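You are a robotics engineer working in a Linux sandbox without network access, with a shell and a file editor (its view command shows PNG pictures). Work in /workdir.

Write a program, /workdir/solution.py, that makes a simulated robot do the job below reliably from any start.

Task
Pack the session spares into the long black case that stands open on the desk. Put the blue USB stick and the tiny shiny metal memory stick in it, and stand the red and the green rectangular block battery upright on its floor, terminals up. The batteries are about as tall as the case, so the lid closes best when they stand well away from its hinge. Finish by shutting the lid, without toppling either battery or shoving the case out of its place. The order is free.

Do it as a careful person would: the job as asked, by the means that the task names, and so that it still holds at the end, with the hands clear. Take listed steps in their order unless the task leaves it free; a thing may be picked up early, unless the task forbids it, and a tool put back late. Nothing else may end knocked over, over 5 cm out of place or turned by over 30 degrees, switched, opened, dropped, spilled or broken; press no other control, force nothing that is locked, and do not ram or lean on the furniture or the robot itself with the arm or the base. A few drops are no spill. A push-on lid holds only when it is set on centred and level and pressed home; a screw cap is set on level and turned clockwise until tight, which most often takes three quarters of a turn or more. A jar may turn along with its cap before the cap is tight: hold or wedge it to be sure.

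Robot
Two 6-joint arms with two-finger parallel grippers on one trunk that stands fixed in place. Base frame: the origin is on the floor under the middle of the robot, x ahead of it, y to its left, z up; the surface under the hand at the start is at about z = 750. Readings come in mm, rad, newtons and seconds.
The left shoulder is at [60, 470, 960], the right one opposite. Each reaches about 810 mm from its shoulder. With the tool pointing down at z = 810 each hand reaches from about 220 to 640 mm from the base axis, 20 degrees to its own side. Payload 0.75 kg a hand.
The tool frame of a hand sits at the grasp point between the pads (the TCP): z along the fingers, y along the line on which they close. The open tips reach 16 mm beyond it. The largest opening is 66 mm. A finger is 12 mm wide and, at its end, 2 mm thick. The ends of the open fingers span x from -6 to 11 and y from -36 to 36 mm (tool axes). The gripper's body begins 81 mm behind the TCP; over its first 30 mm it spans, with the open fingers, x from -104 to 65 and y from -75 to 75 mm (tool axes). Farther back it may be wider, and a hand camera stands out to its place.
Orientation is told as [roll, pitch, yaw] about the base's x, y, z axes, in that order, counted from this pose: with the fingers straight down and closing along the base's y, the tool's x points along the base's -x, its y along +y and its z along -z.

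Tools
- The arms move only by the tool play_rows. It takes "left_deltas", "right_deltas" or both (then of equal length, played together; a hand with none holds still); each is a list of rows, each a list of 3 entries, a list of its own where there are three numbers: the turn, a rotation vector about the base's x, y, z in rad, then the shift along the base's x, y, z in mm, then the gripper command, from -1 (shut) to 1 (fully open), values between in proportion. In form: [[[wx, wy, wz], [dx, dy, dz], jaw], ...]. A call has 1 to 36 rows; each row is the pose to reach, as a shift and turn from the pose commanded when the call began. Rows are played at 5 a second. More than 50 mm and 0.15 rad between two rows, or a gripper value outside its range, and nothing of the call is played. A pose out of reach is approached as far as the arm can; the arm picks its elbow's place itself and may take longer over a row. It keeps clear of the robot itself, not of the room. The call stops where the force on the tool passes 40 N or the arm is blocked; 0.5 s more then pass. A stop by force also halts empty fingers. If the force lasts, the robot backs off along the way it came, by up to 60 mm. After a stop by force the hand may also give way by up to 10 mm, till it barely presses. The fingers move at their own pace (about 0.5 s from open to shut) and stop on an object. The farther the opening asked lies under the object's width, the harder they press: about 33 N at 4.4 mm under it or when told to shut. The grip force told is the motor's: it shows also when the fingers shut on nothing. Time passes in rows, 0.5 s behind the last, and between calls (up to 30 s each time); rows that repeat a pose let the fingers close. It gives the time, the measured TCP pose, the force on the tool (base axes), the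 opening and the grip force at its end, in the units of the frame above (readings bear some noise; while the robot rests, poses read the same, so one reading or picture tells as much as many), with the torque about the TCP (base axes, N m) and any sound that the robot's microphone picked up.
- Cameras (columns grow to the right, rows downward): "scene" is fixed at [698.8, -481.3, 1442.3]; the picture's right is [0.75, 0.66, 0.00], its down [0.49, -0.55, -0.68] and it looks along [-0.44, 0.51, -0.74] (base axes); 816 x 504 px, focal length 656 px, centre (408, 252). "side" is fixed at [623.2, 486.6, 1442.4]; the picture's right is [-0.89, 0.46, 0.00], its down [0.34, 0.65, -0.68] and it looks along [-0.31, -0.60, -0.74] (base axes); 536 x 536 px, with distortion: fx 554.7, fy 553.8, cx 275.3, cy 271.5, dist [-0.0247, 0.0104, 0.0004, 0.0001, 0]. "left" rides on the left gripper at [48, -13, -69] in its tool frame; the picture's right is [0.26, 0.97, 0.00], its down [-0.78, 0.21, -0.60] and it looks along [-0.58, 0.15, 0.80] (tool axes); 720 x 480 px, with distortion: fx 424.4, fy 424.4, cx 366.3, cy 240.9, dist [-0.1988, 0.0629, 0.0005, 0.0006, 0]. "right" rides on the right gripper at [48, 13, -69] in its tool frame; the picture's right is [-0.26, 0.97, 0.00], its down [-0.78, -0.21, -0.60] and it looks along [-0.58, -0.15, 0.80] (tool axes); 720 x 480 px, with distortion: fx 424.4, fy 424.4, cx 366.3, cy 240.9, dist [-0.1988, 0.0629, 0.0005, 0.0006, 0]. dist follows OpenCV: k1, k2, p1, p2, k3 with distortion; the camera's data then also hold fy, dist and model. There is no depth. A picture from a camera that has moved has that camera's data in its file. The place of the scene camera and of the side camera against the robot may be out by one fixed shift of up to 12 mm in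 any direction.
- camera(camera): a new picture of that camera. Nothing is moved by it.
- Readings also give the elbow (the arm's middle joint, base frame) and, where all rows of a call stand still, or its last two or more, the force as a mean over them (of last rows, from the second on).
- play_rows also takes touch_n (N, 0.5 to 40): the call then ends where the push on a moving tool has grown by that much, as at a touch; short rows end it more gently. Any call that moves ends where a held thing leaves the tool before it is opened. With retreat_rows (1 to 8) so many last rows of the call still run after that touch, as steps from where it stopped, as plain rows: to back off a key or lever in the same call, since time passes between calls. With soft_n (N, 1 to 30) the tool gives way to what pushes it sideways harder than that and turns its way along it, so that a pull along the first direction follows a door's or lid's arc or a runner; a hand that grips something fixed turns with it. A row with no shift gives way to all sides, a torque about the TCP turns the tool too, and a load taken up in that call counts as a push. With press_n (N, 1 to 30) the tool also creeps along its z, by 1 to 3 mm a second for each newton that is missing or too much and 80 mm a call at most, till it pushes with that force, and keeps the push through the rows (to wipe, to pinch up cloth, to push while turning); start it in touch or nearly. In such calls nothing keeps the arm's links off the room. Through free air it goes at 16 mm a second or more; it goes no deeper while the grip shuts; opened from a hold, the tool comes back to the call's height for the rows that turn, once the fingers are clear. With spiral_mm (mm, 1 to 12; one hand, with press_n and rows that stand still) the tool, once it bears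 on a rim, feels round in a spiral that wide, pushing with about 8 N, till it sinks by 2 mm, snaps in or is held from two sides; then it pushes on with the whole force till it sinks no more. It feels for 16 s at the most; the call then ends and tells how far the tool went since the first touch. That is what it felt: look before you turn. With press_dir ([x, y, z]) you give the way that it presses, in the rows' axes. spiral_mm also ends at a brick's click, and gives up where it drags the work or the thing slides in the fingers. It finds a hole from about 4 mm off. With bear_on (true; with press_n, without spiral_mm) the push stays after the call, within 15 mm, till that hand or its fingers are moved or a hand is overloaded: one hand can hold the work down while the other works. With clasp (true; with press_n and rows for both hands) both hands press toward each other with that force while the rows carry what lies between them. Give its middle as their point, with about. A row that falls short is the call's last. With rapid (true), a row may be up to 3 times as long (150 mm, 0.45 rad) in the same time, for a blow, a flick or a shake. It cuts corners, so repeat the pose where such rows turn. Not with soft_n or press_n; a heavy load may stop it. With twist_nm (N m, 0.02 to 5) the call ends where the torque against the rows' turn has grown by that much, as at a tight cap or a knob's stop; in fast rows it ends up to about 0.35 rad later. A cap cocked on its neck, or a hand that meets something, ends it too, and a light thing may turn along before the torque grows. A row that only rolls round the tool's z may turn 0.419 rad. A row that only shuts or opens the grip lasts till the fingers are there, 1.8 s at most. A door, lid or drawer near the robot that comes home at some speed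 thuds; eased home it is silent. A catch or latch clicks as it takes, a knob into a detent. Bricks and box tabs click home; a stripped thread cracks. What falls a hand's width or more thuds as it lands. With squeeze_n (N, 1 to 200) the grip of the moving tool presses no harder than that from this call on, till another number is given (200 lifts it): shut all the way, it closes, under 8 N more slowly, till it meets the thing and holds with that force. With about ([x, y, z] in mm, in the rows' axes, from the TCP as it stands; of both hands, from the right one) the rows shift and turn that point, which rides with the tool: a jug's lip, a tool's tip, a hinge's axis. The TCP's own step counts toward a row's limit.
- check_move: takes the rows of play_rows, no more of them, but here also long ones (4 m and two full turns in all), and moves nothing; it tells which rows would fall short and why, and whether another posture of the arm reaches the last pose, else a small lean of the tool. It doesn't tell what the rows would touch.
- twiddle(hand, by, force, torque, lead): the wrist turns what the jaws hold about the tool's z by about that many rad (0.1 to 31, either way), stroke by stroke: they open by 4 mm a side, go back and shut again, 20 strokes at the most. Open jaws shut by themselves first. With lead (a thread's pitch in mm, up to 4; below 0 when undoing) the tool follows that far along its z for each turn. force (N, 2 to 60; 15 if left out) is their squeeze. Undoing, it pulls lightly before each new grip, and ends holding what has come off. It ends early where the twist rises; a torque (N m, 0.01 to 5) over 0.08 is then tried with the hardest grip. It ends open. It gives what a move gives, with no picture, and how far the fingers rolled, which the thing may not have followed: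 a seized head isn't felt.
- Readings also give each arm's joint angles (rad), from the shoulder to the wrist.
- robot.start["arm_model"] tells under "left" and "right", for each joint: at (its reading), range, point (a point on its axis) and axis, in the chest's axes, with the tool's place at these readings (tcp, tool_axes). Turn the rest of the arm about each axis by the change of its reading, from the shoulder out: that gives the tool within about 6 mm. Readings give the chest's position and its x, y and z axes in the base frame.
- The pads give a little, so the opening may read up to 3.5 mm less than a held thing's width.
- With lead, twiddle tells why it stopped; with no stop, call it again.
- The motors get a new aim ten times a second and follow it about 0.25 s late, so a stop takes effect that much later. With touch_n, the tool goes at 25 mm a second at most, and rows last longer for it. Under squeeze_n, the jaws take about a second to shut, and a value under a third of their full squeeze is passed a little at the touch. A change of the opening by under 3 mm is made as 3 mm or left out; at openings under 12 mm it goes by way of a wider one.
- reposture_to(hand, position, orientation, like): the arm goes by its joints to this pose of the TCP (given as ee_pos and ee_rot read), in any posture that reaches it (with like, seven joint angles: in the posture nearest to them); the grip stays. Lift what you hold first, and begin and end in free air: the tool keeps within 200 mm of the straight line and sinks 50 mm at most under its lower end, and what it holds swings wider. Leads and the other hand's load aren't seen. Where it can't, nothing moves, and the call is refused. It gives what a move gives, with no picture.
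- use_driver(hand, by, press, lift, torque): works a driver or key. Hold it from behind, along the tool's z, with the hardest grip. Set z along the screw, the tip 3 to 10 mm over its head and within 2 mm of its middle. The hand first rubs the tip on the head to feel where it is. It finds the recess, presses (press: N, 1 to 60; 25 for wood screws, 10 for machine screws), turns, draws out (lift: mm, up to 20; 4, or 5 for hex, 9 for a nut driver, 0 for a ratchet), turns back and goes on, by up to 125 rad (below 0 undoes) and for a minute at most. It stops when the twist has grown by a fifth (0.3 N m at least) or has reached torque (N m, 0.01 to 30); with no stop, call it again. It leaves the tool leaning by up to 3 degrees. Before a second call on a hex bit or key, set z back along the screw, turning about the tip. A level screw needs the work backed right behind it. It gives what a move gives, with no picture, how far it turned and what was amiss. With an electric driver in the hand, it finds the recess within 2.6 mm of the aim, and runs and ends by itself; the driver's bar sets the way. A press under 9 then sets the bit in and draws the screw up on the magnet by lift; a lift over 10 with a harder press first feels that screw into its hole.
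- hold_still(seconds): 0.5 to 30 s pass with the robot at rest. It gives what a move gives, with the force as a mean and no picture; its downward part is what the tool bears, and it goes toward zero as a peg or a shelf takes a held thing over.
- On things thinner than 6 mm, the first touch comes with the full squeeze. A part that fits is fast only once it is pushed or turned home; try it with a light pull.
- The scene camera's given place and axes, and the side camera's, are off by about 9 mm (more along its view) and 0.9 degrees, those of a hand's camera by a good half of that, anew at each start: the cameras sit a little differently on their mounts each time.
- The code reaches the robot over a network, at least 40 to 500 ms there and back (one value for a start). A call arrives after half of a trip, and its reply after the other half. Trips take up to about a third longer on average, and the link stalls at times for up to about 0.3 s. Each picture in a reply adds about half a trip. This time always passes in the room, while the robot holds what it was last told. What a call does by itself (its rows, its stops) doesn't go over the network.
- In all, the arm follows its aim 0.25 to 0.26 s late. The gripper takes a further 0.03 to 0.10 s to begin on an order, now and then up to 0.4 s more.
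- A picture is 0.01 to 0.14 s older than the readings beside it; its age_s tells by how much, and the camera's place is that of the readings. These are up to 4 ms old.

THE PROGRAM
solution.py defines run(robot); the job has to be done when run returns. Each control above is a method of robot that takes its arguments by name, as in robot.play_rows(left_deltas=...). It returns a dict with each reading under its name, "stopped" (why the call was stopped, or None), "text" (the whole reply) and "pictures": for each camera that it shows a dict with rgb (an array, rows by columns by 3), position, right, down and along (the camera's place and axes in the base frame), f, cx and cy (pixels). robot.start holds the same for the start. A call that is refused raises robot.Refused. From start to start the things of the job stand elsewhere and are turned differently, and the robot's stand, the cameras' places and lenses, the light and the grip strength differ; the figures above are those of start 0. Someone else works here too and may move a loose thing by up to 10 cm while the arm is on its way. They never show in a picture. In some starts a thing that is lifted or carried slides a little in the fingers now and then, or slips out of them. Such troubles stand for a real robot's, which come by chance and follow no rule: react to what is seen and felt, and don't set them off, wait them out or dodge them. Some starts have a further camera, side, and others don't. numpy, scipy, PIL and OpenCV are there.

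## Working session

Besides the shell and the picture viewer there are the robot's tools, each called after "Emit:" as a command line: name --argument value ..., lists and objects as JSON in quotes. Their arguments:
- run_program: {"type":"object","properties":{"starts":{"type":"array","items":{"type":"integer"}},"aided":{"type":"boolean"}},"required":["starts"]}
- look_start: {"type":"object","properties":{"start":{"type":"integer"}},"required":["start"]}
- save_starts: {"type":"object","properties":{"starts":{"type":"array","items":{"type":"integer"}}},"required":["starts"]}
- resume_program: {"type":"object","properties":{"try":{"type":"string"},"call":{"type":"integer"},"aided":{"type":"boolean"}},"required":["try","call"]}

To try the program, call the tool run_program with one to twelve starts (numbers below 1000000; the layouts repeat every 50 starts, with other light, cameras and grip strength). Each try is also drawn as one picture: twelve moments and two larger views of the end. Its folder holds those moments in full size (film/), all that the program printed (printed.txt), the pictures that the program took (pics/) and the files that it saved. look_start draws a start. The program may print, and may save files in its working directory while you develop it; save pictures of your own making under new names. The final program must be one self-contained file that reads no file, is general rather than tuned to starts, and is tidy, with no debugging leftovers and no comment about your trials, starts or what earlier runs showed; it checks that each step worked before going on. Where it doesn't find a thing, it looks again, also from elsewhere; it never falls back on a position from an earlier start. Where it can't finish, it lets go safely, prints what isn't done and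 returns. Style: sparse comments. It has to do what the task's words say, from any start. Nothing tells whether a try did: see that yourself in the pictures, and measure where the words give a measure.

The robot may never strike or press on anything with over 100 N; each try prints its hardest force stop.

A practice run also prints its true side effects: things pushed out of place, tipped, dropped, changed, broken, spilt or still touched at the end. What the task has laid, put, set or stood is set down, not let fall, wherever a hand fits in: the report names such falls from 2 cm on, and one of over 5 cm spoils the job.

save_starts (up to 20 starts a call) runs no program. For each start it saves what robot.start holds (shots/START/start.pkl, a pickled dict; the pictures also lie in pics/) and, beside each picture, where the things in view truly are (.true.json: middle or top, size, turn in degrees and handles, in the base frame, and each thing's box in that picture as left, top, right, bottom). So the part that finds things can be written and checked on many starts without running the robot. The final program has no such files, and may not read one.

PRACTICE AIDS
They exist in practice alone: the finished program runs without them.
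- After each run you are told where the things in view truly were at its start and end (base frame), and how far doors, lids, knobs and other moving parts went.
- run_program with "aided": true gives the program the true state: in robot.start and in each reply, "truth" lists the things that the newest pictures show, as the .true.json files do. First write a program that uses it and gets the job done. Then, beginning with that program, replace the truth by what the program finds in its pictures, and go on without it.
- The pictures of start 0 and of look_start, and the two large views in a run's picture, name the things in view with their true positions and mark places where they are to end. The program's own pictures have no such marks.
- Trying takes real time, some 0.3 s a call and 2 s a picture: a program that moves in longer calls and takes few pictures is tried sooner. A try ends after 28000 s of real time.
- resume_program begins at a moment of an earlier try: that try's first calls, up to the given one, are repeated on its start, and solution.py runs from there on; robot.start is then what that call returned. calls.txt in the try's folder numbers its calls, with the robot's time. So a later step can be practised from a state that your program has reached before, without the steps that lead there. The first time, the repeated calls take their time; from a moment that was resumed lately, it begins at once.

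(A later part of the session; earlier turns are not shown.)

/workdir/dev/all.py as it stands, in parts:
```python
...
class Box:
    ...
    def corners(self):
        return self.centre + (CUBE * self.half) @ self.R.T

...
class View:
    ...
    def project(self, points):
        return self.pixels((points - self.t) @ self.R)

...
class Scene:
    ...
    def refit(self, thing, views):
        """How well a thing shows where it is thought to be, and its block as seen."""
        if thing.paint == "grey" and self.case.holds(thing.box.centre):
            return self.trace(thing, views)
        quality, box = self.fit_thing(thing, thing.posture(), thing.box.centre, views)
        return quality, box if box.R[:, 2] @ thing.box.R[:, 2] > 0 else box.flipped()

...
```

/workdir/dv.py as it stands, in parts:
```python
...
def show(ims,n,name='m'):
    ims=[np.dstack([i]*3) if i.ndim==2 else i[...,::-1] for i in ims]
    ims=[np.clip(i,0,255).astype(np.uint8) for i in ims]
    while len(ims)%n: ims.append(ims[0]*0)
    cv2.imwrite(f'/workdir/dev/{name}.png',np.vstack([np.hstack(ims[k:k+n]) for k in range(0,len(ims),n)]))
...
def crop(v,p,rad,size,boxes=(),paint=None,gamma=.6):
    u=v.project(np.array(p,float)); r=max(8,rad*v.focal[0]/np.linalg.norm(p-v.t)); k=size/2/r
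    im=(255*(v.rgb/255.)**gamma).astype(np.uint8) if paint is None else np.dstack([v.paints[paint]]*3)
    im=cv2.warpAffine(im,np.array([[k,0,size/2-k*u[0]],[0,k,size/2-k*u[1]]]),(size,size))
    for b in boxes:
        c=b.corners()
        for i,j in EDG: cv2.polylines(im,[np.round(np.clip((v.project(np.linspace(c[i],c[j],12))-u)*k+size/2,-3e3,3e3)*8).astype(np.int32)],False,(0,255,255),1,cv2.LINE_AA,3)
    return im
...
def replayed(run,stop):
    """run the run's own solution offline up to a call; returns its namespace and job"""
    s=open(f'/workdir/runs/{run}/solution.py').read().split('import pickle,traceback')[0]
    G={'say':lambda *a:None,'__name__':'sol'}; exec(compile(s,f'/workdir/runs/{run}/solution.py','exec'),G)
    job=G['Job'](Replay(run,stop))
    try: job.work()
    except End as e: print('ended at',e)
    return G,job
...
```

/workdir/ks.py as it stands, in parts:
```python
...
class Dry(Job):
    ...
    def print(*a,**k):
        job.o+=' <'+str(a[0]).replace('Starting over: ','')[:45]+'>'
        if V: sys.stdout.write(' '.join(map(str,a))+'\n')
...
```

```bash
cd /workdir && cat src/e_plan.py
```

```text
PLINTH = Box([0, 0, 780], [320, 1400, 110])
LONGEST_SPAN = 588.0
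HOVER, LOOSE, EMPTY, SLIDE = 65.0, 9.0, 2.0, 24.0
ASTRIDE = 28.0
LID_LOW, LID_PLAY = np.radians(9), np.radians(5)


def probes(load, step, caution):
    """Points on the hand and its load: place, share of the opening that shifts it, and margin to keep."""
    rows = []
    for side in (-1, 1):
        finger = finger_points(0, side, step)
        rows.append(np.insert(np.vstack([finger, finger.reshape(2, -1, 3).mean(0)]), 3, side / 2, 1))
    rows = np.vstack(rows + [np.insert(box.surface(3.6 * step), 3, 0, 1) for box in GRIPPER])
    rows = np.c_[rows, 1.5 + 0.07 * caution * (TIP_Z - rows[:, 2])]
    return np.vstack([rows] + ([np.insert(load.surface(1.4 * step), [3, 3], [0, 1.5], 1)] if load else []))


class Space:
    """Tells how freely an arm, maybe with a load, moves among the things on the desk."""

    def __init__(self, scene, arm, thing=None, load=None, lid_angle=None, lid=True):
        self.scene, self.arm = scene, arm
        self.fine, self.coarse = probes(load, 5, scene.caution), probes(load, 22, scene.caution)
        other = scene.rig.pose(scene.rig.other(arm))
        self.solids = [PLINTH] + [box.moved(*other).grown(15) for box in GRIPPER]
        self.solids += [item.box for item in scene.things if item.box and item is not thing]
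        self.solids += scene.case.walls() + [scene.case.opened(lid_angle).lid()] * lid
        self.bounds = [(corners.min(0) - 35, corners.max(0) + 35) for corners in map(Box.corners, self.solids)]

    def room(self, q, gap, landing=False, rough=False):
        """The least distance to anything, beyond the margins; when landing, the tips and the load may touch down."""
        points = self.coarse if rough else self.fine
        margins = np.r_[points[:, 4], [34] * 6]
        ground = np.where(landing & (margins < 3.5), -np.inf, DESK - 6 * landing)
        R, p, _, joints = self.arm.chain(q.reshape(-1, 6))
        spread = R[..., 1] * np.broadcast_to(gap, q.shape[:-1]).reshape(-1, 1)
        frames, least = np.concatenate([R, spread[..., None], p[..., None]], 2).swapaxes(0, 1), np.zeros(len(p))
        forearm = np.linspace(joints[:, 4].T, joints[:, 2].T, 6, axis=-1)
        for part in np.array_split(np.arange(len(p)), len(p) * len(points) // 20000 + 1):
            cloud = np.concatenate([frames[:, part] @ np.insert(points[:, :4], 4, 1, 1).T, forearm[:, part]], 2)
            columns = np.float32(cloud).reshape(3, -1)
            distance, low, high = self.scene.clutter_distance(columns), columns.min(1, initial=1e4), columns.max(1, initial=-1e4)
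            for solid, (start, end) in zip(self.solids, self.bounds):
                if (start < high).all() and (end > low).all():
                    distance = np.minimum(distance, solid.distance(columns))
            least[part] = (np.minimum(distance.reshape(cloud.shape[1:]), cloud[2] - ground) - margins).min(1)
        return least.reshape(q.shape[:-1])

    def strokes(self, q, gap, costs):
        """Of many short paths, those that are free, the cheapest first, as (cost, index)."""
        def tightness(room):
            return np.where(room > 0, 2.5 * ramp(room, 8, 0) ** 2, np.inf)

        smooth = np.abs(np.diff(q, axis=1)).max((1, 2)) < 0.4
        costs, gap = np.where(smooth, costs + strain(self.arm, q).max(1), np.inf), np.broadcast_to(gap, len(q))
        order, waiting = np.argsort(costs)[:np.isfinite(costs).sum()], []
        # each is checked roughly first, and in full only when it comes to the top
        while len(order) or waiting:
            if len(order) and (not waiting or costs[order[0]] < waiting[0][0]):
                part, order = order[:200], order[200:]
                guesses = costs[part] + tightness(self.room(q[part, -1], gap[part], True, True))
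                waiting = sorted(waiting + [(guess, i, False) for guess, i in zip(guesses, part) if guess < np.inf])
                continue
            cost, i, checked = heapq.heappop(waiting)
            if checked:
                yield cost, i
            elif (cost := costs[i] + tightness(self.room(q[i], gap[i], True).min())) < np.inf:
                heapq.heappush(waiting, (cost, i, True))

    def route(self, start, goal, gap):
        """Joint angles from start to goal, by the shortest and lowest free way through sampled poses."""
        arm, ends = self.arm, np.array([start, goal])
        end_room, end_p = self.room(ends, gap), arm.chain(ends)[1]

        def free(q):
            away = np.linalg.norm(arm.chain(q)[1][:, None] - end_p, axis=-1)
            return self.room(q, gap) > np.minimum(12, (end_room - 1.5 + 0.2 * away).min(1))

        def passable(a, b):
            path = resample(arm, np.array([a, b]), 10, 0.08)
            return np.isfinite(strain(arm, path[1:-1], 0.5)).all() and free(path[::4]).all() and free(path).all()

        random, nodes, known = np.random.default_rng(0), ends, {}
        for count, wide in ((0, 0), (120, 0.6), (400, 1.3)):
            R, p = arm.chain(start + np.clip(random.uniform(-0.3, 1.3, (count, 1)), 0, 1) * (goal - start))[:2]
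            q = arm.solve(turn(random.normal(0, 0.2 * wide, (count, 3))) @ R,
                          p + wide * random.uniform([-150, -150, -20], [150, 150, 170], (count, 3)))
            q = q[np.isfinite(strain(arm, q))]
            nodes = np.vstack([nodes, q[free(q)]]) if len(q) else nodes
            p = arm.chain(nodes)[1]
            lengths = np.linalg.norm(p[:, None] - p, axis=-1) + 60 * np.abs(nodes[:, None] - nodes).max(-1) + 20
            lengths *= 1 + (p[:, None, 2] + p[:, 2] - 2 * DESK) / 400
            for _ in range(250):
                for edge, good in known.items():
                    lengths[edge] *= good
                before, way = dijkstra(lengths, indices=1, return_predecessors=True)[1], [0]
                while before[way[-1]] >= 0:
                    way.append(before[way[-1]])
                if way[-1] != 1:
                    break
                for a, b in zip(way, way[1:]):
                    if (a, b) not in known:
                        known[a, b] = known[b, a] = passable(nodes[a], nodes[b])
                    if not known[a, b]:
                        break
                else:
                    return nodes[way[1:]]
        raise Trouble(f"no free way for the {arm.name} arm")


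def strain(arm, q, caution=1.0):
    """A cost for postures near the ends of the arm's range; infinite beyond them."""
    read = q - arm.errors[:6]
    spare = np.minimum(read - arm.range[:, 0], arm.range[:, 1] - read).min(-1)
    bend, pitch = np.moveaxis(((q - arm.zero) * arm.signs)[..., [2, 4]], -1, 0)
    upper, fore, _ = arm.lengths
    span = np.sqrt(upper ** 2 + fore ** 2 + 2 * upper * fore * np.cos(bend))
    cost = 2 * ramp(span, 520, LONGEST_SPAN) ** 2 + ramp(pitch, 0.7, 0.3) ** 2 + ramp(spare, 0.35, 0.08) ** 2
    return np.where((caution * span < LONGEST_SPAN) & (pitch > 0.3 * caution) & (spare > 0.08 * caution), cost, np.inf)


def straight(arm, R, p, back):
    """Joint angles along straight lines that end at tool poses and begin by a vector back from them."""
    return arm.solve(R[..., None, :, :], p[..., None, :] + np.linspace(1, 0, 6)[:, None] * back[..., None, :])


def lowest(R, points):
    return (points @ R.swapaxes(-1, -2))[..., 2].min(-1)


def tips(gap):
    return np.array([[x, y, TIP_Z] for x in FINGER[0, 1:3] for y in (-gap / 2 - 2, gap / 2 + 2)])


class Grasp:
    """A way to take a thing: the path in, the opening on it, and the thing's width and block in the hand."""

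    def __init__(self, arm, thing, path, opening, width, load, cost):
        self.arm, self.thing, self.path, self.opening = arm, thing, path, opening
        self.width, self.load, self.cost = width, load, cost
        self.posture = thing.box.R


def grasps(scene, arm, thing, lid_angle=None):
    """The ways in which an arm can take a thing, the best first."""
    box = thing.box
    wide, long = sorted(np.argsort(np.abs(box.R[2]))[:2], key=lambda k: box.half[k])
    length, width, height = 2 * box.half[long], 2 * box.half[wide], 2 * np.abs(box.R[2]) @ box.half
    upright, thin = height > length, height < 10
    if thin:
        choices = np.r_[-60:61:12, 90], np.r_[-12:13:6], [0, -11, 11]
    elif upright:
        choices = np.r_[-30:121:15], [0, -9, 9], [4, 14]
    else:
        choices = [-30, -15, 0, 15, 30, 90], np.r_[-18:19:9], [0, -9, 9]
    askew, roll, shift, flip, tilt = combinations(*choices, [0, 180], np.arange(-48, 49, 6))
    across = askew > (60 if thin else 45)
    slant = np.radians(askew - 90 * across)
    widths = np.where(across, length, width)
    openings = widths / np.cos(slant) + (12 if thin else 20) * np.abs(np.tan(slant)) + 8 + 8 * scene.caution
    costs = (slant / (0.6 if thin else 0.4)) ** 2 + (tilt / 45) ** 2 + (roll / (7 if thin else 9)) ** 2 + (shift / (10 if upright else 14)) ** 2 + 0.6 * across
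    costs[(thin & across & ((roll != 0) | (shift != 0))) | (openings > WIDEST) | (np.abs(slant) > (1.1 if thin else 0.6))] = np.inf
    heading = np.arctan2(box.R[1, long], box.R[0, long]) + np.radians(flip + askew)
    R = yawed(heading) @ rolled(np.radians(roll)) @ pitched(np.radians(tilt)) @ DOWNWARD
    spots = box.centre + np.outer(shift, UP if upright else box.R[:, long])
    p = spots - R @ [TIP_X, 0, TIP_Z - min(height / 3, 10)]
    if not upright:
        p[:, 2] = box.centre[2] - height / 2 + np.clip(0.5 * height - 3, 0, 4) - lowest(R, tips(width + 10))
    q = straight(arm, R, p, -HOVER * R[..., 2])
    costs += 0.15 * np.abs(q[:, 0] - scene.rig.joints(arm)).max(1)
    # a toppled battery is taken from its terminals' end, so that it can be stood up
    costs += 3 * thing.toppled() * (1 + R[..., 2] @ box.R[:, 2]) ** 2
    for cost, i in Space(scene, arm, thing, None, lid_angle).strokes(q, openings, costs):
        squared = box.moved(np.eye(3), -spots[i]).moved(yawed(slant[i]), spots[i] - p[i])
        yield Grasp(arm, thing, q[i], openings[i], widths[i], squared.moved(R[i].T, 0), cost)


def set_down(scene, grasp, spots, costs, posture):
    """The best path to put a held thing on one of some spots in a posture, as (cost, path); None if there is none."""
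    arm, thing, load = grasp.arm, grasp.thing, grasp.load
    leans = [0] if thing.standing else [0, -15, 15, -30, 30, -45, 45]
    spot, yaw, lean, along = combinations(range(len(spots)), np.radians(np.arange(0, 360, 15 - 5 * thing.standing)), leans, [0, 1])
    spot = spot.astype(int)
    R = scene.case.R @ yawed(yaw) @ posture @ load.R.T @ pitched(np.radians(lean))
    p = spots[spot] - R @ load.centre
    p[:, 2] = spots[spot, 2] - lowest(R, np.vstack([load.corners(), tips(grasp.width)]))
    back = np.where(along[:, None] > 0, -R[..., 2], UP)
    q = straight(arm, R, p, back * (RIM + SLIDE + 8 - spots[spot, 2:]) / np.maximum(back[:, 2:], 0.3))
    costs = costs[spot] + (lean / 20) ** 2 + 0.1 * along + 0.15 * np.abs(q[:, 0] - grasp.path[0]).max(1)
    costs += 4 * thing.standing * (posture[2, 2] < 0.5) * (1 + R @ load.R[:, 2] @ unit(spots[0] - arm.shoulder))
    costs[(back[:, 2] < 0.5) | (R[:, 2, 2] > -0.4) | (along * back[:, 2] > 0.97)] = np.inf
    for cost, i in Space(scene, arm, thing, load, LID_OPEN if scene.case.angle < 1 else None).strokes(q, grasp.width + LOOSE, costs):
        return cost, q[i]


def berths(scene, thing):
    """Spots on the case's floor and their costs: sticks in one half, batteries in the other and far from the hinge."""
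    x, y = combinations([-22, -18, -14, -10, -6] if thing.standing else [-6, 0, 6], np.arange(-80, 81, 10))
    spots = scene.case.point(np.c_[x, scene.battery_side * y, np.full(len(x), FLOOR)])
    if not thing.standing:
        return spots, (y + 80) / 50, np.eye(3)
    packed = [other for other in scene.things if other.packed]
    costs = (80 - y) / 50 if any(other.standing for other in packed) else ((y - 25) / 14) ** 2
    costs += sum(8 * ramp(other.box.distance(spots.T), 32, 12) for other in packed if not other.standing)
    return spots, costs + ((x + 24) / 14) ** 2, np.eye(3)


def lid_sweep(scene, arm, start, end):
    """The best path of an arm whose fingers slip astride its end of the lid, swing it and slip off."""
    angles = np.linspace(start, end, 14)
    flip, dip, veer, radius = combinations([1, -1], np.radians([22, 28, 34]), np.radians(np.arange(-30, 31, 10)), [88, 78])
    z = np.stack([np.sin(veer) * np.cos(dip), -arm.side * np.cos(veer) * np.cos(dip), -np.sin(dip)], -1)[:, None]
    lids = pitched(np.r_[[start] * 3, angles, [end] * 3])
    outward = arm.side * (103 + np.r_[45, 30, 15, 0 * angles, 15, 30, 45])
    spots = HINGE + 3 * lids[..., 2] - radius[:, None, None] * lids[..., 0] + np.outer(outward, [0, 1, 0])
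    y = unit(lids[..., 2] - z * dot(lids[..., 2], z)[..., None]) * flip[:, None, None]
    R = scene.case.R @ np.stack([np.cross(y, z), y, z + 0 * y], -1)
    q = arm.solve(R, scene.case.point(spots) - R @ [TIP_X, 0, TIP_Z - 11])
    costs = (veer / 0.4) ** 2 + np.abs(dip - 0.49) * 3 + (88 - radius) / 20 + 0.1 * np.abs(q[:, 0] - scene.rig.joints(arm)).max(1)
    for cost, i in Space(scene, arm, lid=False).strokes(q, ASTRIDE, costs):
        return cost, q[i]


def desk_spots(scene, arm, posture):
    """Spots on the desk beside the case that an arm reaches with ease, and their costs."""
    x, y = combinations([-20, 15, 50], [190, 230, 270, 310])
    return scene.case.point(np.c_[x, arm.side * y, np.full(len(x), DESK)]), np.abs(y - 230) / 80, posture


def vantage(scene, point, side):
    """The arm and joint angles that give a hand's camera the best sight of a point from a side; None if there are none."""
    yaw, tilt, roll, far = combinations(np.arange(0, 360, 20), np.arange(-30, 31, 15), [-25, 0, 25], [1, 1.5])
    R = yawed(np.radians(yaw)) @ rolled(np.radians(roll)) @ pitched(np.radians(tilt)) @ DOWNWARD
    p = point - far[:, None] * (R @ [-45, 0, 125])
    sight = unit(p + R @ GRIPPER[2].centre - point)
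    hidden = np.min([box.entry(point, sight) for box in scene.case.walls() + [scene.case.lid()]], axis=0) < 300
    options = []
    for arm in scene.rig.arms.values():
        q = np.repeat(arm.solve(R, p)[:, None], 2, 1)
        costs = np.where(hidden, np.inf, 8 * (1 - sight @ side) + 2 * far + 0.2 * np.abs(q[:, 0] - scene.rig.joints(arm)).max(1))
        options += [(cost, arm, q[i, 0]) for cost, i in islice(Space(scene, arm).strokes(q, WIDEST + 20, costs), 1)]
    return min(options, key=lambda option: option[0])[1:] if options else None
```

```bash
cd /workdir && cat src/f_job.py
```

```text
MOST_TRIES, MOST_TROUBLES = 8, 12


class Job:
    """The steps of the job, each with its checks, and the way back in after one went wrong."""

    def __init__(self, robot):
        self.rig = Rig(robot)
        self.scene = Scene(self.rig)
        self.arms = list(self.rig.arms.values())
        self.grasp = self.lid_holder = None
        self.shut = False

    def carries(self, arm):
        return bool(self.grasp) and self.grasp.arm is arm

    def go(self, arm, goal):
        if self.carries(arm):
            slid = self.grasp.load.moved(np.eye(3), SLIDE * UP)
            space, gap, step = Space(self.scene, arm, self.grasp.thing, slid), self.rig.gap(arm), 20
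        else:
            space, gap, step = Space(self.scene, arm), max(arm.opening, self.rig.gap(arm)), 28
        self.rig.move({arm: space.route(self.rig.joints(arm), goal, gap)}, step)

    def park(self, arm):
        """Move a hand out of the way; with a load, it waits low over the desk."""
        goal = self.rig.rest(arm)
        if self.carries(arm):
            landing = set_down(self.scene, self.grasp, *desk_spots(self.scene, arm, self.grasp.posture))
            goal = landing[1][0] if landing else goal
        if np.abs(self.rig.joints(arm) - goal).max() > 0.15:
            self.go(arm, goal)

    def look(self, *names):
        views = [self.rig.look(name) for name in names]
        for view in views:
            self.scene.mask_robot(view)
            self.scene.mask_case(view)
        return views

    def look_at(self, points, side=UP):
        views = []
        for point in points:
            found = vantage(self.scene, point, side)
            if found:
                arm, q = found
                self.park(self.rig.other(arm))
                self.go(arm, q)
                if arm.opening < WIDEST:
                    self.rig.grip(arm, WIDEST, 1)
                views += self.look(arm.name)
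        return views

    def explore(self):
        """Find the case, the things and the clutter anew; what isn't seen well is looked for from nearer by."""
        scene, views = self.scene, self.rig.survey()
        scene.caution = 1.0
        for view in views:
            scene.mask_robot(view)
        if scene.lid_handled and scene.lid_down(views):
            scene.case = scene.case.opened(0)
            raise Trouble("the lid has fallen shut")
        scene.find_case(views)
        for view in views:
            scene.mask_case(view)
        loose = [thing for thing in scene.things if not thing.packed]
        for thing in loose:
            thing.box = scene.search(thing, views)
        scene.map_clutter(views)
        for spots in ([[-10, 45], [-10, -45]], [[110, 70], [110, -70], [-55, 130], [-55, -130]],
                      [[0, 330], [170, 330], [0, -330], [170, -330]]):
            missing = [thing for thing in loose if not thing.box and thing.tries < MOST_TRIES]
            if missing:
                views += self.look_at(scene.case.point(np.insert(spots, 2, FLOOR + 5, 1)))
            for thing in missing:
                thing.box = scene.search(thing, views)
        for thing in loose:
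            if thing.box and (thing.toppled() or scene.case.holds(thing.box.centre)):
                views += self.look_at([thing.box.centre])
                thing.box = scene.search(thing, views)
        lead = sum((2 * thing.standing - 1) * scene.case.local(thing.box.centre)[1] for thing in loose if thing.box)
        scene.battery_side = scene.battery_side or (1 if lead >= 0 else -1)

    def find_terminals(self, thing):
        """Look at both ends of a battery, and turn its block so that its z points to the terminals."""
        ends, scores = [thing.box, thing.box.flipped()], []
        for box in ends:
            views = self.look_at([box.centre + box.R[:, 2] * box.half[2]], unit(box.R[:, 2] + 1.1 * UP))
            scores.append(self.scene.terminals(thing, box, views, 0.15))
        say("ends", scores)
        thing.box = ends[np.argmax(scores)]

    def check_case(self):
        if self.scene.case_moved(self.look(*self.rig.fixed)):
            raise Trouble("the case is not where it was")

    def confirm(self, thing, arm, within):
        quality, box = self.scene.refit(thing, self.look(arm.name))
        say("confirm", thing.name, quality, box and box.centre - thing.box.centre)
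        if quality > 0.7 * SURE and np.linalg.norm(box.centre - thing.box.centre) < (within if quality > SURE else 4):
            return box
        if thing.tries < 3 or quality > SURE:
            raise Trouble(f"{thing.name} is not where it was")
        return thing.box

    def plan(self, thing, arm, target, lid_angle=None):
        """The cheapest grasp by which an arm brings a thing to a target, as (cost, grasp); None if there is none."""
        best = None
        for grasp in islice(grasps(self.scene, arm, thing, lid_angle), 40):
            if best and grasp.cost + 1 > best[0]:
                break
            landing = set_down(self.scene, grasp, *target)
            if landing and (not best or grasp.cost + landing[0] < best[0]):
                best = grasp.cost + landing[0], grasp
        return best

    def choose(self, thing):
        """A grasp, its target, and whether the lid must be held out of the way. The desk serves as a halfway stop."""
        scene = self.scene
        for posture, scene.caution in product([None] + thing.postures, (1.0, 0.4)):
            options = []
            for arm in self.arms:
                target = berths(scene, thing) if posture is None else desk_spots(scene, arm, posture)
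                plan = self.plan(thing, arm, target)
                options += [(*plan, target, False)] if plan else []
                if (not plan or plan[1].cost > 2.5) and not scene.case.holds(thing.box.centre):
                    plan = self.plan(thing, arm, target, LID_LOW)
                    options += [(plan[0] + 2, plan[1], target, True)] if plan else []
            say("choose", thing.name, posture is None, scene.caution, [(o[0], o[1].cost, o[1].arm.name, o[3]) for o in options])
            if options:
                return min(options, key=lambda option: option[0])[1:]
        thing.tries += 3
        raise Trouble(f"{thing.name} is out of reach")

    def swing_lid(self, arm, angle, let_go):
        rig, scene = self.rig, self.scene
        self.park(rig.other(arm))
        sweep = lid_sweep(scene, arm, scene.case.angle + LID_PLAY * bool(self.lid_holder), angle + LID_PLAY)
        if not sweep:
            raise Trouble("the lid is out of reach")
        path = sweep[1]
        if not self.lid_holder:
            arm.opening = ASTRIDE
            self.go(arm, path[0])
            rig.settle(arm, path[0], 1.5)
            self.check_case()
            rig.move({arm: path[1:4]}, 10)
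        self.lid_holder, scene.lid_handled = arm, True
        rig.move({arm: path[4:-3]}, 8)
        scene.case = scene.case.opened(angle)
        if let_go:
            rig.move({arm: path[-3:]}, 5)
            self.lid_holder = None

    def pick(self, grasp, target):
        rig, arm, thing = self.rig, grasp.arm, grasp.thing
        arm.opening = max(grasp.opening, 45)
        self.go(arm, grasp.path[0])
        thing.box = self.confirm(thing, arm, 15)
        for self.scene.caution in (self.scene.caution, 0.3):
            if plan := self.plan(thing, arm, target):
                break
        else:
            raise Trouble(f"{thing.name} is out of reach")
        grasp = plan[1]
        arm.opening = grasp.opening
        self.go(arm, grasp.path[0])
        rig.move({arm: grasp.path[1:3]}, 10)
        self.confirm(thing, arm, 4)
        R, p = arm.chain(grasp.path[-1])[:2]
        above = arm.solve(R, p + (0 if thing.standing else 6) * UP)
        rig.move({arm: np.vstack([grasp.path[3:-1], above])}, 8)
        rig.settle(arm, above, 1.5)
        for depth in () if thing.standing else range(4):
            rig.move({arm: arm.solve(R, p - depth * UP)}, 5, True)
            if rig.push(arm) > 8:
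                break
        say("at grasp", rig.pose(arm)[1] - arm.chain(grasp.path[-1])[1], grasp.cost, grasp.opening)
        rig.grip(arm, 0, 5)
        say("gap", rig.gap(arm), grasp.width)
        if not -4.5 < rig.gap(arm) - grasp.width < 8:
            raise Trouble(f"{thing.name} was missed")
        grasp.load = grasp.load.moved(np.eye(3), (p - rig.pose(arm)[1]) @ R * [1, 0, 1])
        self.grasp, thing.box = grasp, None
        rig.move({arm: grasp.path[::-1]}, 10)

    def put(self, target):
        rig, scene, grasp = self.rig, self.scene, self.grasp
        arm, thing = grasp.arm, grasp.thing
        self.park(rig.other(arm))
        landing = set_down(scene, grasp, *target)
        if not landing:
            raise Trouble(f"there is no room for {thing.name}")
        path = landing[1]
        R, p = arm.chain(path[-1])[:2]
        box = thing.settled(grasp.load.moved(R, p), target[0][0, 2])
        self.go(arm, path[0])
        rig.settle(arm, path[0], 1.5)
        if scene.case.holds(box.centre):
            self.check_case()
        rig.move({arm: np.vstack([path[1:-1], arm.solve(R, p - UP)])}, 8, True)
        # the joints may stick short of the floor, and a thing that has slid in the fingers touches down early
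        if 2.5 < rig.pose(arm)[1][2] - p[2] < 10:
            rig.move({arm: arm.solve(R, p - 6 * UP)}, 8, True)
        short = rig.pose(arm)[1][2] - p[2]
        say("down", rig.pose(arm)[1] - p, rig.reading[arm.name + "_contact_force"], landing[0], rig.gap(arm))
        if rig.gap(arm) < EMPTY:
            raise Trouble(f"{thing.name} has slipped out")
        if short > SLIDE + 8:
            raise Trouble(f"{thing.name} came down on something")
        if short > 10:
            rig.move({arm: arm.solve(R, p + (short - 4) * UP)}, 8, True)
        rig.grip(arm, max(grasp.width, rig.gap(arm)) + LOOSE, 4)
        self.grasp, thing.box, thing.packed = None, box, scene.case.holds(box.centre)
        say("put", scene.case.local(box.centre))
        rig.move({arm: path[-2::-1]}, 10)
        self.park(arm)

    def pack(self, thing):
        thing.doubtful |= thing.toppled()
        if thing.doubtful:
            self.find_terminals(thing)
        for arm in self.arms:
            self.park(arm)
        grasp, target, lower = self.choose(thing)
        helper = self.rig.other(grasp.arm)
        if lower:
            self.swing_lid(helper, LID_LOW, False)
        self.pick(grasp, target)
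        if lower:
            self.swing_lid(helper, LID_OPEN, True)
        self.put(target)
        self.scene.caution = 1.0

    def inspect(self):
        """Check that the batteries stand in the case with their terminals up."""
        for thing in self.scene.things:
            if thing.packed and thing.standing:
                sides = (self.look_at([thing.box.centre + 10 * UP], unit(UP + [-0.2, lean, 0])) for lean in (0, 0.7, -0.7))
                thing.packed = any(self.scene.terminals(thing, thing.box, views, 0) > SURE for views in sides)
                if not thing.packed:
                    thing.doubtful = True
                    raise Trouble(f"{thing.name} does not stand where it was put")

    def shut_lid(self):
        """Lower the lid, feel with a light touch that it is down, and see that it has not stayed up."""
        rig, scene = self.rig, self.scene
        for arm in self.arms:
            self.park(arm)
        arm = min(self.arms, key=lambda arm: (lid_sweep(scene, arm, scene.case.angle, LID_LOW + LID_PLAY) or [np.inf])[0])
        self.swing_lid(arm, LID_LOW, True)
        scene.case = scene.case.opened(0)
        R, p = rig.pose(arm)
        tip = lowest(R, tips(ASTRIDE))
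        spot = np.r_[p[:2], RIM + 3 - tip] + scene.case.R @ [0, -55 * arm.side, 0]
        rig.move({arm: arm.solve(R, np.array([[*p[:2], spot[2] + 22], spot + 22 * UP, spot]))}, 8, True)
        ajar = rig.pose(arm)[1][2] + tip - (RIM + 6)
        say("ajar", ajar, rig.reading[arm.name + "_contact_force"])
        rig.move({arm: arm.solve(R, spot + 35 * UP)}, 10)
        self.park(arm)
        if not scene.lid_down(self.look(*HANDS, *rig.fixed)):
            scene.case = scene.case.opened(LID_OPEN)
            raise Trouble("the lid has stayed up")
        self.shut = ajar < 8

    def back_off(self):
        """Take the hands out from wherever a step broke off, leave the lid open and set down what is held."""
        rig = self.rig
        if self.grasp and rig.gap(self.grasp.arm) < EMPTY:
            self.grasp = None
        for arm in self.arms:
            if arm.opening == 0 and not self.carries(arm):
                rig.grip(arm, min(rig.gap(arm) + 12, WIDEST), 2)
            R, p = rig.pose(arm)
            if arm is not self.lid_holder and (self.carries(arm) or Space(self.scene, arm).room(rig.joints(arm), rig.gap(arm)) < 15):
                path = straight(arm, R, p, -50 * R[:, 2])[::-1]
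                rig.move({arm: path[np.isfinite(path).all(1)]}, 10)
        if self.lid_holder:
            self.swing_lid(self.lid_holder, LID_OPEN, True)
        if self.grasp:
            self.put(desk_spots(self.scene, self.grasp.arm, self.grasp.posture))
        for arm in self.arms:
            self.park(arm)
            arm.opening = WIDEST

    def pack_all(self):
        """Sticks go in first, then the batteries; of each pair the one that is nearer to a shoulder."""
        def turn_of_thing(thing):
            return thing.standing, min(np.linalg.norm(thing.box.centre - arm.shoulder) for arm in self.arms)

        while waiting := [thing for thing in self.scene.things if not thing.packed and thing.tries < MOST_TRIES]:
            if not any(thing.box for thing in waiting):
                waiting[0].tries += 4
                raise Trouble(f"{waiting[0].name} was not found")
            thing = min((thing for thing in waiting if thing.box), key=turn_of_thing)
            thing.tries += 1
            self.pack(thing)

    def work(self):
        for troubles in range(MOST_TROUBLES + 1):
            try:
                if troubles and self.scene.case:
                    self.back_off()
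                if troubles < MOST_TROUBLES and not (self.scene.case and self.scene.case.angle == 0):
                    self.explore()
                    self.pack_all()
                    self.inspect()
                    self.shut_lid()
                break
            except Trouble as trouble:
                print(f"Starting over: {trouble}")
                say("TROUBLE", trouble)
        for thing in self.scene.things:
            if not thing.packed:
                print(f"Not done: {thing.name} is not packed.")
        if not self.shut:
            print("Not done: the lid is not shut.")


def run(robot):
    Job(robot).work()
```

```bash
cd /workdir && cut -c1-220 runs/020_start39/out.txt
```

```text
 17  18s case [437.8   6.7   0.5 115. ] 19.22
 17  18s find the red battery ((0.78 [471.8 167.2 774. ]) (0.24 [479.2 171.  759. ]))
 17  18s find the green battery ((0.68 [493.5 225.  774. ]) (0.22 [505. 221. 759.]))
 17  18s find the USB stick ((0.84 [ 507.8 -315.8  754.5]) (0.30 [655.  276.5 754.5]))
 17  18s find the memory stick ((0.82 [ 465.  -151.   752.5]) (0.81 [ 465.2 -151.2  752.5]))
 17  18s choose the USB stick True 1.00 ((1.69 0.15 right False))
 18  50s      T usb s [  70. -316.  754.] 60.00 0 true-est 
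 18  50s      T memor [  26. -157.  752.] -9.00 0 true-est 
 18  50s      T block [ 36. 160. 774.] 61.00 0 true-est 
 18  50s      T block [ 58. 217. 774.] -171.00 0 true-est 
 18  50s      T (microphone case lid 115.00)
 18  50s      T (430.00 0.00 776.00 -90.00)
 19  50s confirm the USB stick 0.95 [0.2 0.2 0. ]
 22  56s confirm the USB stick 0.95 [0. 0. 0.]
 30  66s at grasp [2.7 0.4 3.4] 0.02 34.00
 31  69s      T usb s [  72. -318.  754.] 59.00 0 true-est 
 31  69s gap 16.90 18.00
 32  72s      T usb s [  73. -311.  817.] 60.00 1 true-est [ 2.7  6.9 -0.1]
 33  78s      T usb s [ -6. -50. 844.] 180.00 0 true-est [-5.5 -0.5  0.3]
 34  79s      T usb s [ -5. -49. 840.] 180.00 1 true-est [-6.5  0.6 -0.3]
 35  80s      T usb s [ -7. -50. 836.] 180.00 1 true-est [-6.7  1.  -0.4]
 36  81s      T usb s [ -7. -49. 839.] 180.00 1 true-est [-5.7 -0.8 -0.2]
 38  81s watch 0.43 10817
 39  85s      T usb s [ -4. -50. 760.] 180.00 1 true-est [-6.   0.3  0.3]
 39  85s down [ 2.1 -0.2  0.2] (3.50 4.60 7.70) 1.54 16.90
 40  87s      T usb s [ -4. -51. 759.] 180.00 0 true-est [-6.2  0.1  2.1]
 40  87s put [ -0.1 -50.  759.5]
 41  90s      T (430.00 -1.00 776.00 -90.00)
 42  96s choose the memory stick True 1.00 ((3.84 1.26 right False))
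 44 104s confirm the memory stick 0.77 [0. 1. 0.]
 47 112s confirm the memory stick 0.77 [0. 0. 0.]
 50 117s at grasp [2.6 0.8 1.9] 0.96 30.82
 51 119s      T memor [  25. -153.  753.] 3.00 5 true-est 
 51 119s gap 10.90 12.00
 52 122s      T memor [   7. -163.  811.] 3.00 4 true-est [-1.1  0.7 -0.4]
 53 126s      T memor [  5.  -9. 841.] 0.00 5 true-est [-1.1  0.4 -0.8]
 54 127s      T memor [  6.  -8. 838.] 0.00 5 true-est [-1.  1.  0.]
 55 128s      T memor [  2. -11. 833.] 0.00 4 true-est [-1.2  0.8  0.4]
 56 129s      T memor [  5.  -9. 835.] 0.00 5 true-est [-0.7  1.1  0.3]
 58 129s watch 0.50 11033
 59 133s      T memor [  8.  -8. 762.] 0.00 5 true-est [-0.6  0.1 -1. ]
 60 134s      T memor [  8.  -8. 758.] 0.00 5 true-est [-0.2  0.5 -0.4]
 60 134s down [2.1 1.4 0.9] (-2.30 -1.00 7.40) 2.44 10.90
 61 136s      T usb s [ -4. -51. 759.] 180.00 0 true-est [-12.5 -43.8   1. ]
 61 136s      T memor [  8.  -8. 757.] 0.00 0 true-est [-0.5 -0.8 -1. ]
 61 136s put [  5.9 -10.1 757.5]
 62 139s      T usb s [ -4. -50. 759.] 180.00 0 true-est 
 62 139s      T memor [  8.  -8. 757.] 0.00 0 true-est 
 62 139s      T (429.00 -2.00 776.00 -90.00)
 63 145s choose the green battery True 1.00 ((2.08 0.50 left False))
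 65 150s confirm the green battery 0.28 [2.  0.5 0. ]
 65 150s TROUBLE the green battery is not where it was
 83 177s watch 0.00 5270
 83 177s case [437.8   5.2   0.5 115. ] 16.79
 83 177s find the red battery ((0.79 [472.2 168.  774. ]) (0.26 [484.5 161.8 759. ]))
 83 177s find the green battery ((0.68 [493.2 225.5 774. ]) (0.34 [760.5 295.  763. ]))
 83 177s choose the green battery True 1.00 ((2.21 0.58 left False))
 85 191s confirm the green battery 0.29 [2.5 0.  0. ]
 85 191s TROUBLE the green battery is not where it was
103 219s watch 0.00 5566
103 219s case [437.8   5.9   0.5 115. ] 16.79
103 219s find the red battery ((0.78 [472.2 168.  774. ]) (0.28 [484.5 161.8 759. ]))
103 219s find the green battery ((0.67 [493.2 225.5 774. ]) (0.34 [761.2 296.2 763. ]))
103 219s choose the green battery True 1.00 ((2.18 0.57 left False))
105 233s confirm the green battery 0.31 [1.8 0.  0. ]
108 237s confirm the green battery 0.27 [5.2 0.8 0. ]
109 240s at grasp [ 1.2 -0.1 -0.2] 0.27 34.00
110 242s      T block [ 59. 220. 774.] -173.00 0 true-est 
110 242s gap 16.50 18.00
111 245s      T block [ 55. 219. 833.] -173.00 1 true-est [ 0.8  0.1 -0.3]
112 248s      T block [-16.  31. 865.] -180.00 1 true-est [ 0.7  0.5 -1. ]
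113 249s      T block [-18.  30. 858.] -179.00 1 true-est [ 0.2  0.2 -0.8]
115 249s watch 0.00 5444
116 254s      T block [-18.  29. 779.] 180.00 0 true-est [ 0.9  0.9 -1.4]
116 254s down [-0.8 -1.9  1.4] (10.10 -13.60 11.40) 1.68 16.50
117 256s put [-18.1  30.  779. ]
119 264s choose the red battery True 1.00 ((3.55 0.95 left False))
121 272s confirm the red battery 0.83 [ 0.2 -0.8  0. ]
124 278s confirm the red battery 0.84 [0.8 0.  0. ]
125 281s at grasp [-0.8  0.9  0.1] 0.69 39.99
126 283s      T block [ 36. 161. 774.] 76.00 0 true-est 
126 283s gap 16.50 18.00
127 286s      T block [ 38. 167. 834.] 76.00 1 true-est [ 1.2 -1.3 -0.2]
128 289s      T block [ -9.  68. 864.] 91.00 1 true-est [ 2.1 -0.1 -0.6]
129 290s      T block [ -7.  70. 857.] 91.00 0 true-est [ 1.  -0.9 -1.1]
130 291s      T block [ -9.  69. 857.] 91.00 0 true-est [ 1.  -1.1 -1.1]
132 291s watch 0.00 5454
133 295s      T block [-10.  68. 779.] 90.00 1 true-est [ 1.6  0.4 -0.7]
133 295s down [-1.5 -2.4  0.7] (-1.30 1.10 7.70) 3.63 16.50
134 297s      T block [-10.  67. 779.] 91.00 0 true-est [ 1.4 -0.6  0.4]
134 297s put [-10.   70.1 779. ]
139 312s terminals (1.00)
141 314s terminals (1.00)
146 328s watch 0.00 5472
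148 338s      T (microphone case lid 33.50)
149 342s      T block [-10.  67. 779.] 90.00 0 true-est 
149 342s      T (microphone case lid 7.30)
150 345s      T (microphone case lid 1.10)
151 348s      T (microphone case lid 1.00)
151 348s ajar 1.93 (-10.60 6.70 8.60)
157 354s shows [0 0 0 0 0 0 0 0]
```

```bash
cd /workdir && cat pv.py && python pv.py 2 020_start39:65,020_start39:108,020_start39:121,020_start39:4 ; cat dv.py
```

```text
exec(open('dv.py').read())
ims=[]
for a in sys.argv[2:]:
    run,idx=a.split(':'); L=load_log(run)
    for i in idx.split(','):
        i=max(k for k in range(int(i)+1) if L[k][0]=='camera' and (L[k][1]['camera'] in HANDS or k==int(i) and i.endswith(' '))); n,kw,r=L[i]; im=cv2.resize(r['pictures'][kw['camera']]['rgb'],(480,320),interpolation=cv2.INTER_AREA); im=(255*(im/255.)**.7).astype(np.uint8)
        cv2.putText(im,f'{run[4:]}:{i}',(4,14),0,.5,(255,255,0)); ims.append(im)
show(ims,int(sys.argv[1]))
import glob,pickle,time,json,sys,os
src=''.join(open(f).read() for f in sorted(glob.glob('/workdir/src/[a-y]_*.py')))
open('/workdir/dev/all.py','w').write(src)
exec(compile(src,'/workdir/dev/all.py','exec'))
np.set_printoptions(precision=2,suppress=True,linewidth=200)
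def load_log(run):
    L=[]
    with open(f'/workdir/runs/{run}/log2.pkl','rb') as f:
        while 1:
            try: n,kw,r=pickle.load(f)
            except EOFError: break
            if r.get('pictures'): r['pictures']={c:dict(p,rgb=cv2.imdecode(p['rgb'],1)) for c,p in r['pictures'].items()}
            L.append((n,kw,r))
    return L
class End(BaseException): pass
class Replay:
    class Refused(Exception): pass
    def __init__(s,run,stop=None): s.L=load_log(run); s.start=s.L[0][2]; s.n=0; s.stop=stop
    def __getattr__(s,name):
        if name.startswith('_'): raise AttributeError(name)
        def call(**kw):
            s.n+=1
            if s.n>=len(s.L) or s.n==s.stop or s.L[s.n][0]!=name or kw.get('camera')!=s.L[s.n][1].get('camera'): raise End(s.n)
            return s.L[s.n][2]
        return call
def truth_of(layout):
    T={}
    for f in glob.glob(f'/workdir/shots/{layout%50}/pics/*.true.json'):
        for t in json.load(open(f))['things']: T[(t['name'],tuple(t.get('centre',t.get('top'))))]=t
    return list(T.values())
RUNS=sorted(r.split('/')[-2] for r in glob.glob('/workdir/runs/00[89]_*/log2.pkl'))
def surveyed(run):
    f=f'/workdir/dev/rig_{run}.pkl'
    if os.path.exists(f): return pickle.load(open(f,'rb'))
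    rig=Rig(Replay(run)); rig.survey(); rig.robot=None; pickle.dump(rig,open(f,'wb')); return rig
def show(ims,n,name='m'):
    ims=[np.dstack([i]*3) if i.ndim==2 else i[...,::-1] for i in ims]
    ims=[np.clip(i,0,255).astype(np.uint8) for i in ims]
    while len(ims)%n: ims.append(ims[0]*0)
    cv2.imwrite(f'/workdir/dev/{name}.png',np.vstack([np.hstack(ims[k:k+n]) for k in range(0,len(ims),n)]))
def tbox(t,shrink=0): return np.array(t['centre'])+(CUBE*(np.array(t['size'])/2-shrink))@yawed(np.radians(t['yaw'])).T
def named(layout):
    T={}
    bats=[]
    for t in truth_of(layout):
        if t['name']=='block battery': bats.append(t)
        else: T[t['name']]=t
    T['bats']=bats
    return T
_s=surveyed
def surveyed(run):
    rig=_s(run)
    for v in rig.calibration.views: v.sort_colours()
    return rig
EDG=[(i,j) for i in range(8) for j in range(i) if np.abs(CUBE[i]-CUBE[j]).sum()==2]
def draw(v,boxes,im=None,col=(0,255,255),k=1):
    im=(v.rgb if im is None else im).copy()
    for b in boxes:
        c=b.corners()
        for i,j in EDG: cv2.polylines(im,[np.round((v.project(np.linspace(c[i],c[j],12))+.5)*k*8-4).astype(np.int32)],False,col,1,cv2.LINE_AA,3)
    return im
def crop(v,p,rad,size,boxes=(),paint=None,gamma=.6):
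    u=v.project(np.array(p,float)); r=max(8,rad*v.focal[0]/np.linalg.norm(p-v.t)); k=size/2/r
    im=(255*(v.rgb/255.)**gamma).astype(np.uint8) if paint is None else np.dstack([v.paints[paint]]*3)
    im=cv2.warpAffine(im,np.array([[k,0,size/2-k*u[0]],[0,k,size/2-k*u[1]]]),(size,size))
    for b in boxes:
        c=b.corners()
        for i,j in EDG: cv2.polylines(im,[np.round(np.clip((v.project(np.linspace(c[i],c[j],12))-u)*k+size/2,-3e3,3e3)*8).astype(np.int32)],False,(0,255,255),1,cv2.LINE_AA,3)
    return im
def true_scene(l):
    global _RIG
    if '_RIG' not in globals(): _RIG=_s('009_start1')
    T=named(l); sc=Scene(_RIG); c=T['microphone case']['centre']; sc.case=Case([c[0],c[1],0,LID_OPEN])
    for th,t in zip(sc.things,T['bats']+[T['usb stick'],T['memory stick']]): th.box=Box(t['centre'],th.size,yawed(np.radians(t['yaw'])))
    F=np.zeros((30,100,173),bool); x,y=np.meshgrid(np.arange(100)*6+183,np.arange(173)*6-517,indexing='ij')
    F[:19]|=np.hypot(x-c[0]-235,y-c[1]-185)<26; F[:2]|=x>c[0]+196
    sc.clutter=CELL*(ndimage.distance_transform_edt(~F)-.5); return sc
def say(*a): print(*a)
def replayed(run,stop):
    """run the run's own solution offline up to a call; returns its namespace and job"""
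    s=open(f'/workdir/runs/{run}/solution.py').read().split('import pickle,traceback')[0]
    G={'say':lambda *a:None,'__name__':'sol'}; exec(compile(s,f'/workdir/runs/{run}/solution.py','exec'),G)
    job=G['Job'](Replay(run,stop))
    try: job.work()
    except End as e: print('ended at',e)
    return G,job
def revive(x):
    if isinstance(x,tuple) and len(x)==2 and isinstance(x[0],str):
        o=object.__new__({'V':View}.get(x[0]) or globals()[x[0]]); o.__dict__.update(revive(x[1]))
        if x[0]=='V': o.sort_colours()
        return o
    if isinstance(x,list): return [revive(y) for y in x]
    if isinstance(x,dict): return {k:revive(y) for k,y in x.items()}
    return x
def dataset(kind,pat='*'):
    for f in sorted(glob.glob(f'/workdir/dev/ds/{pat}.pkl')):
        for d in pickle.load(open(f,'rb')):
            if d['kind']==kind: yield f.split('/')[-1][:-4].replace('_start','s')[1:],revive(d)
def true_local(d,name,near):
    c=[t for t in d['truth'] if t['name']=='microphone case']
    if not c: return None
    c=c[0]; T=[dict(t,local=(np.array(t['centre'])-np.r_[c['centre'][:2],0])@yawed(np.radians(c['yaw']+90))) for t in d['truth'] if t['name']==name]
    return min(T,key=lambda t:np.linalg.norm(t['local']-near)) if T else NoneTraceback (most recent call last):
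  File "/workdir/pv.py", line 4, in <module>
    run,idx=a.split(':'); L=load_log(run)
    ^^^^^^^
ValueError: too many values to unpack (expected 2)
```

```bash
cd /workdir && cat > t26.py <<'E'
exec(open('dv.py').read())
G,job=replayed('020_start39',66)
v=job.rig.calibration.views[-1]
th=job.scene.things[1]
print(th.box.centre, v.name)
q,b=job.scene.refit(th,[v]); print(q,b.centre)
ims=[crop(v,th.box.centre,70,360,gamma=1),crop(v,th.box.centre,70,360,[th.box]),crop(v,th.box.centre,70,360,[b],'green')]
show(ims,3)
pickle.dump(dict(rgb=v.rgb,u=v.project(th.box.corners())),open('dev/g39.pkl','wb'))
E
python t26.py
```

```text
Starting over: the green battery is not where it was
ended at 66
[493.5 225.  774. ] left
0.28340736921475296 [495.5 225.5 774. ]
```

View /workdir/dev/m.png

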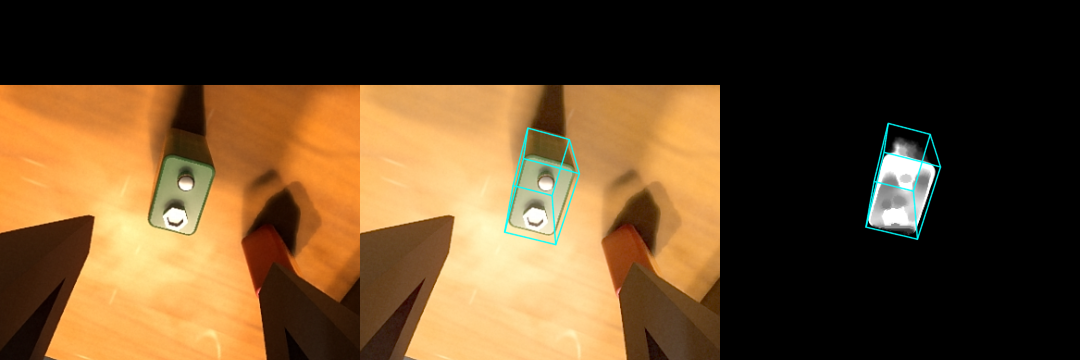

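```bash
cd /workdir && grep -h -H "confirm" runs/01[4-9]*/out.txt runs/02*/out.txt | awk '{for(i=1;i<=NF;i++) if($i ~ /^-?[0-9]\.[0-9][0-9]$/){ if($i<0.55) print; break}}' | cut -c1-130; grep -H TROUBLE runs/01[6-9]*/out.txt runs/02*/out.txt | cut -c1-150
```

```text
runs/014_start2/out.txt: 19  47s confirm the USB stick 0.01 358.52 [-10. -10.   0.]
runs/015_start14/out.txt: 60 147s confirm the red battery 0.44 269.90 [0.  0.5 0. ]
runs/015_start14/out.txt: 63 150s confirm the red battery 0.25 306.03 [-0.2 -0.2  0. ]
runs/015_start14/out.txt: 83 191s confirm the memory stick 0.27 177.92 [ 8.8 28.   0. ]
runs/015_start15/out.txt: 19  44s confirm the USB stick 0.01 355.01 [-10. -10.   0.]
runs/015_start5/out.txt: 36  97s confirm the memory stick 0.01 230.93 [-10.   4.   0.]
runs/015_start6/out.txt: 41  90s confirm the memory stick 0.01 230.99 [-10.   4.   0.]
runs/015_start8/out.txt: 35  89s confirm the USB stick 0.01 343.06 [-10. -10.   0.]
runs/016_start14/out.txt: 46 118s confirm the USB stick 0.01 [-10. -10.   0.]
runs/016_start14/out.txt:269 667s confirm the memory stick 0.44 [1.  0.1 0. ]
runs/016_start18/out.txt: 40 127s confirm the USB stick 0.01 [-10. -10.   0.]
runs/016_start2/out.txt: 19  44s confirm the USB stick 0.01 [-10. -10.   0.]
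runs/016_start2/out.txt: 99 249s confirm the memory stick 0.44 [ 1.8 -0.8  0. ]
runs/016_start2/out.txt:102 255s confirm the memory stick 0.46 [ 0.5 -0.8  0. ]
runs/016_start2/out.txt:140 353s confirm the memory stick 0.38 [ 1.8 -2.5  0. ]
runs/017_start14/out.txt: 46 115s confirm the USB stick 0.01 [-10. -10.   0.]
runs/017_start14/out.txt:120 290s confirm the red battery 0.28 [-3.5 -1.2  0. ]
runs/017_start2/out.txt:101 261s confirm the red battery 0.42 [ 0.  -0.8  0. ]
runs/017_start22/out.txt: 19  41s confirm the USB stick 0.01 [-10. -10.   0.]
runs/018_start24/out.txt: 37  85s confirm the USB stick 0.01 [-10. -10.   0.]
runs/018_start25/out.txt: 19  45s confirm the memory stick 0.01 [-10. -10.   0.]
runs/018_start26/out.txt: 36  80s confirm the memory stick 0.01 [-10. -10.   0.]
runs/018_start28/out.txt: 96 196s confirm the green battery 0.45 [-0.8  0.   0. ]
runs/019_start30/out.txt: 74 182s confirm the green battery 0.50 [-0.5  0.   0. ]
runs/019_start31/out.txt: 88 200s confirm the USB stick 0.01 [-10. -10.   0.]
runs/019_start32/out.txt: 36 101s confirm the memory stick 0.01 [-10. -10.   0.]
runs/020_start39/out.txt: 65 150s confirm the green battery 0.28 [2.  0.5 0. ]
runs/020_start39/out.txt: 85 191s confirm the green battery 0.29 [2.5 0.  0. ]
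runs/020_start39/out.txt:105 233s confirm the green battery 0.31 [1.8 0.  0. ]
runs/020_start39/out.txt:108 237s confirm the green battery 0.27 [5.2 0.8 0. ]
runs/016_start14/out.txt: 46 118s TROUBLE the USB stick is not where it was
runs/016_start14/out.txt:170 416s TROUBLE the memory stick does not show where it was put
runs/016_start14/out.txt:230 561s TROUBLE the memory stick does not show where it was put
runs/016_start14/out.txt:287 706s TROUBLE the memory stick does not show where it was put
runs/016_start14/out.txt:321 802s TROUBLE the memory stick is out of reach
runs/016_start18/out.txt: 40 127s TROUBLE the USB stick is not where it was
runs/016_start18/out.txt: 55 154s TROUBLE the USB stick is out of reach
runs/016_start18/out.txt: 69 186s TROUBLE the USB stick is out of reach
runs/016_start2/out.txt: 19  44s TROUBLE the USB stick is not where it was
runs/016_start2/out.txt: 69 161s TROUBLE the memory stick was missed
runs/016_start2/out.txt:107 263s TROUBLE the memory stick was missed
runs/016_start2/out.txt:145 362s TROUBLE the memory stick was missed
runs/016_start2/out.txt:180 456s TROUBLE the memory stick was missed
runs/016_start2/out.txt:201 506s TROUBLE the memory stick is out of reach
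runs/016_start2/out.txt:230 574s TROUBLE the red battery came down on something
runs/016_start2/out.txt:269 656s TROUBLE the red battery came down on something
runs/016_start2/out.txt:306 737s TROUBLE the red battery came down on something
runs/016_start2/out.txt:347 824s TROUBLE the red battery came down on something
runs/016_start2/out.txt:437 1069s TROUBLE the green battery came down on something
runs/016_start2/out.txt:475 1161s TROUBLE stopped in row 10 (left hand): the force on the tool passed its limit at 40 N (the readings are from after t
runs/016_start23/out.txt: 53 112s TROUBLE the memory stick was missed
runs/017_start14/out.txt: 46 115s TROUBLE the USB stick is not where it was
runs/017_start14/out.txt:120 290s TROUBLE the red battery is not where it was
runs/017_start2/out.txt: 73 200s TROUBLE stopped in row 2 (left hand): the held thing left the tool; the commanded pose is now the measured one
runs/017_start2/out.txt:104 286s TROUBLE the red battery was missed
runs/017_start20/out.txt: 94 230s TROUBLE the memory stick was not found
runs/017_start22/out.txt: 19  41s TROUBLE the USB stick is not where it was
runs/018_start24/out.txt: 37  85s TROUBLE the USB stick is not where it was
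runs/018_start25/out.txt: 19  45s TROUBLE the memory stick is not where it was
runs/018_start26/out.txt: 36  80s TROUBLE the memory stick is not where it was
runs/018_start28/out.txt: 22  46s TROUBLE stopped in row 2 (right hand): the force on the tool passed its limit at 40 N (the readings are from after t
runs/019_start29/out.txt: 75 179s TROUBLE stopped in row 12 (left hand): the held thing left the tool; the commanded pose is now the measured one
runs/019_start31/out.txt: 22  56s TROUBLE stopped in row 4 (right hand): the force on the tool passed its limit at 40 N (the readings are from after t
runs/019_start31/out.txt: 47 109s TROUBLE stopped in row 3 (right hand): the force on the tool passed its limit at 40 N (the readings are from after t
runs/019_start31/out.txt: 88 200s TROUBLE the USB stick is not where it was
runs/019_start31/out.txt:134 306s TROUBLE stopped in row 10 (left hand): the force on the tool passed its limit at 40 N (the readings are from after t
runs/019_start31/out.txt:167 377s TROUBLE stopped in row 10 (left hand): the force on the tool passed its limit at 40 N (the readings are from after t
runs/019_start31/out.txt:203 453s TROUBLE stopped in row 10 (left hand): the force on the tool passed its limit at 40 N (the readings are from after t
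runs/019_start32/out.txt: 36 101s TROUBLE the memory stick is not where it was
runs/020_start39/out.txt: 65 150s TROUBLE the green battery is not where it was
runs/020_start39/out.txt: 85 191s TROUBLE the green battery is not where it was
```

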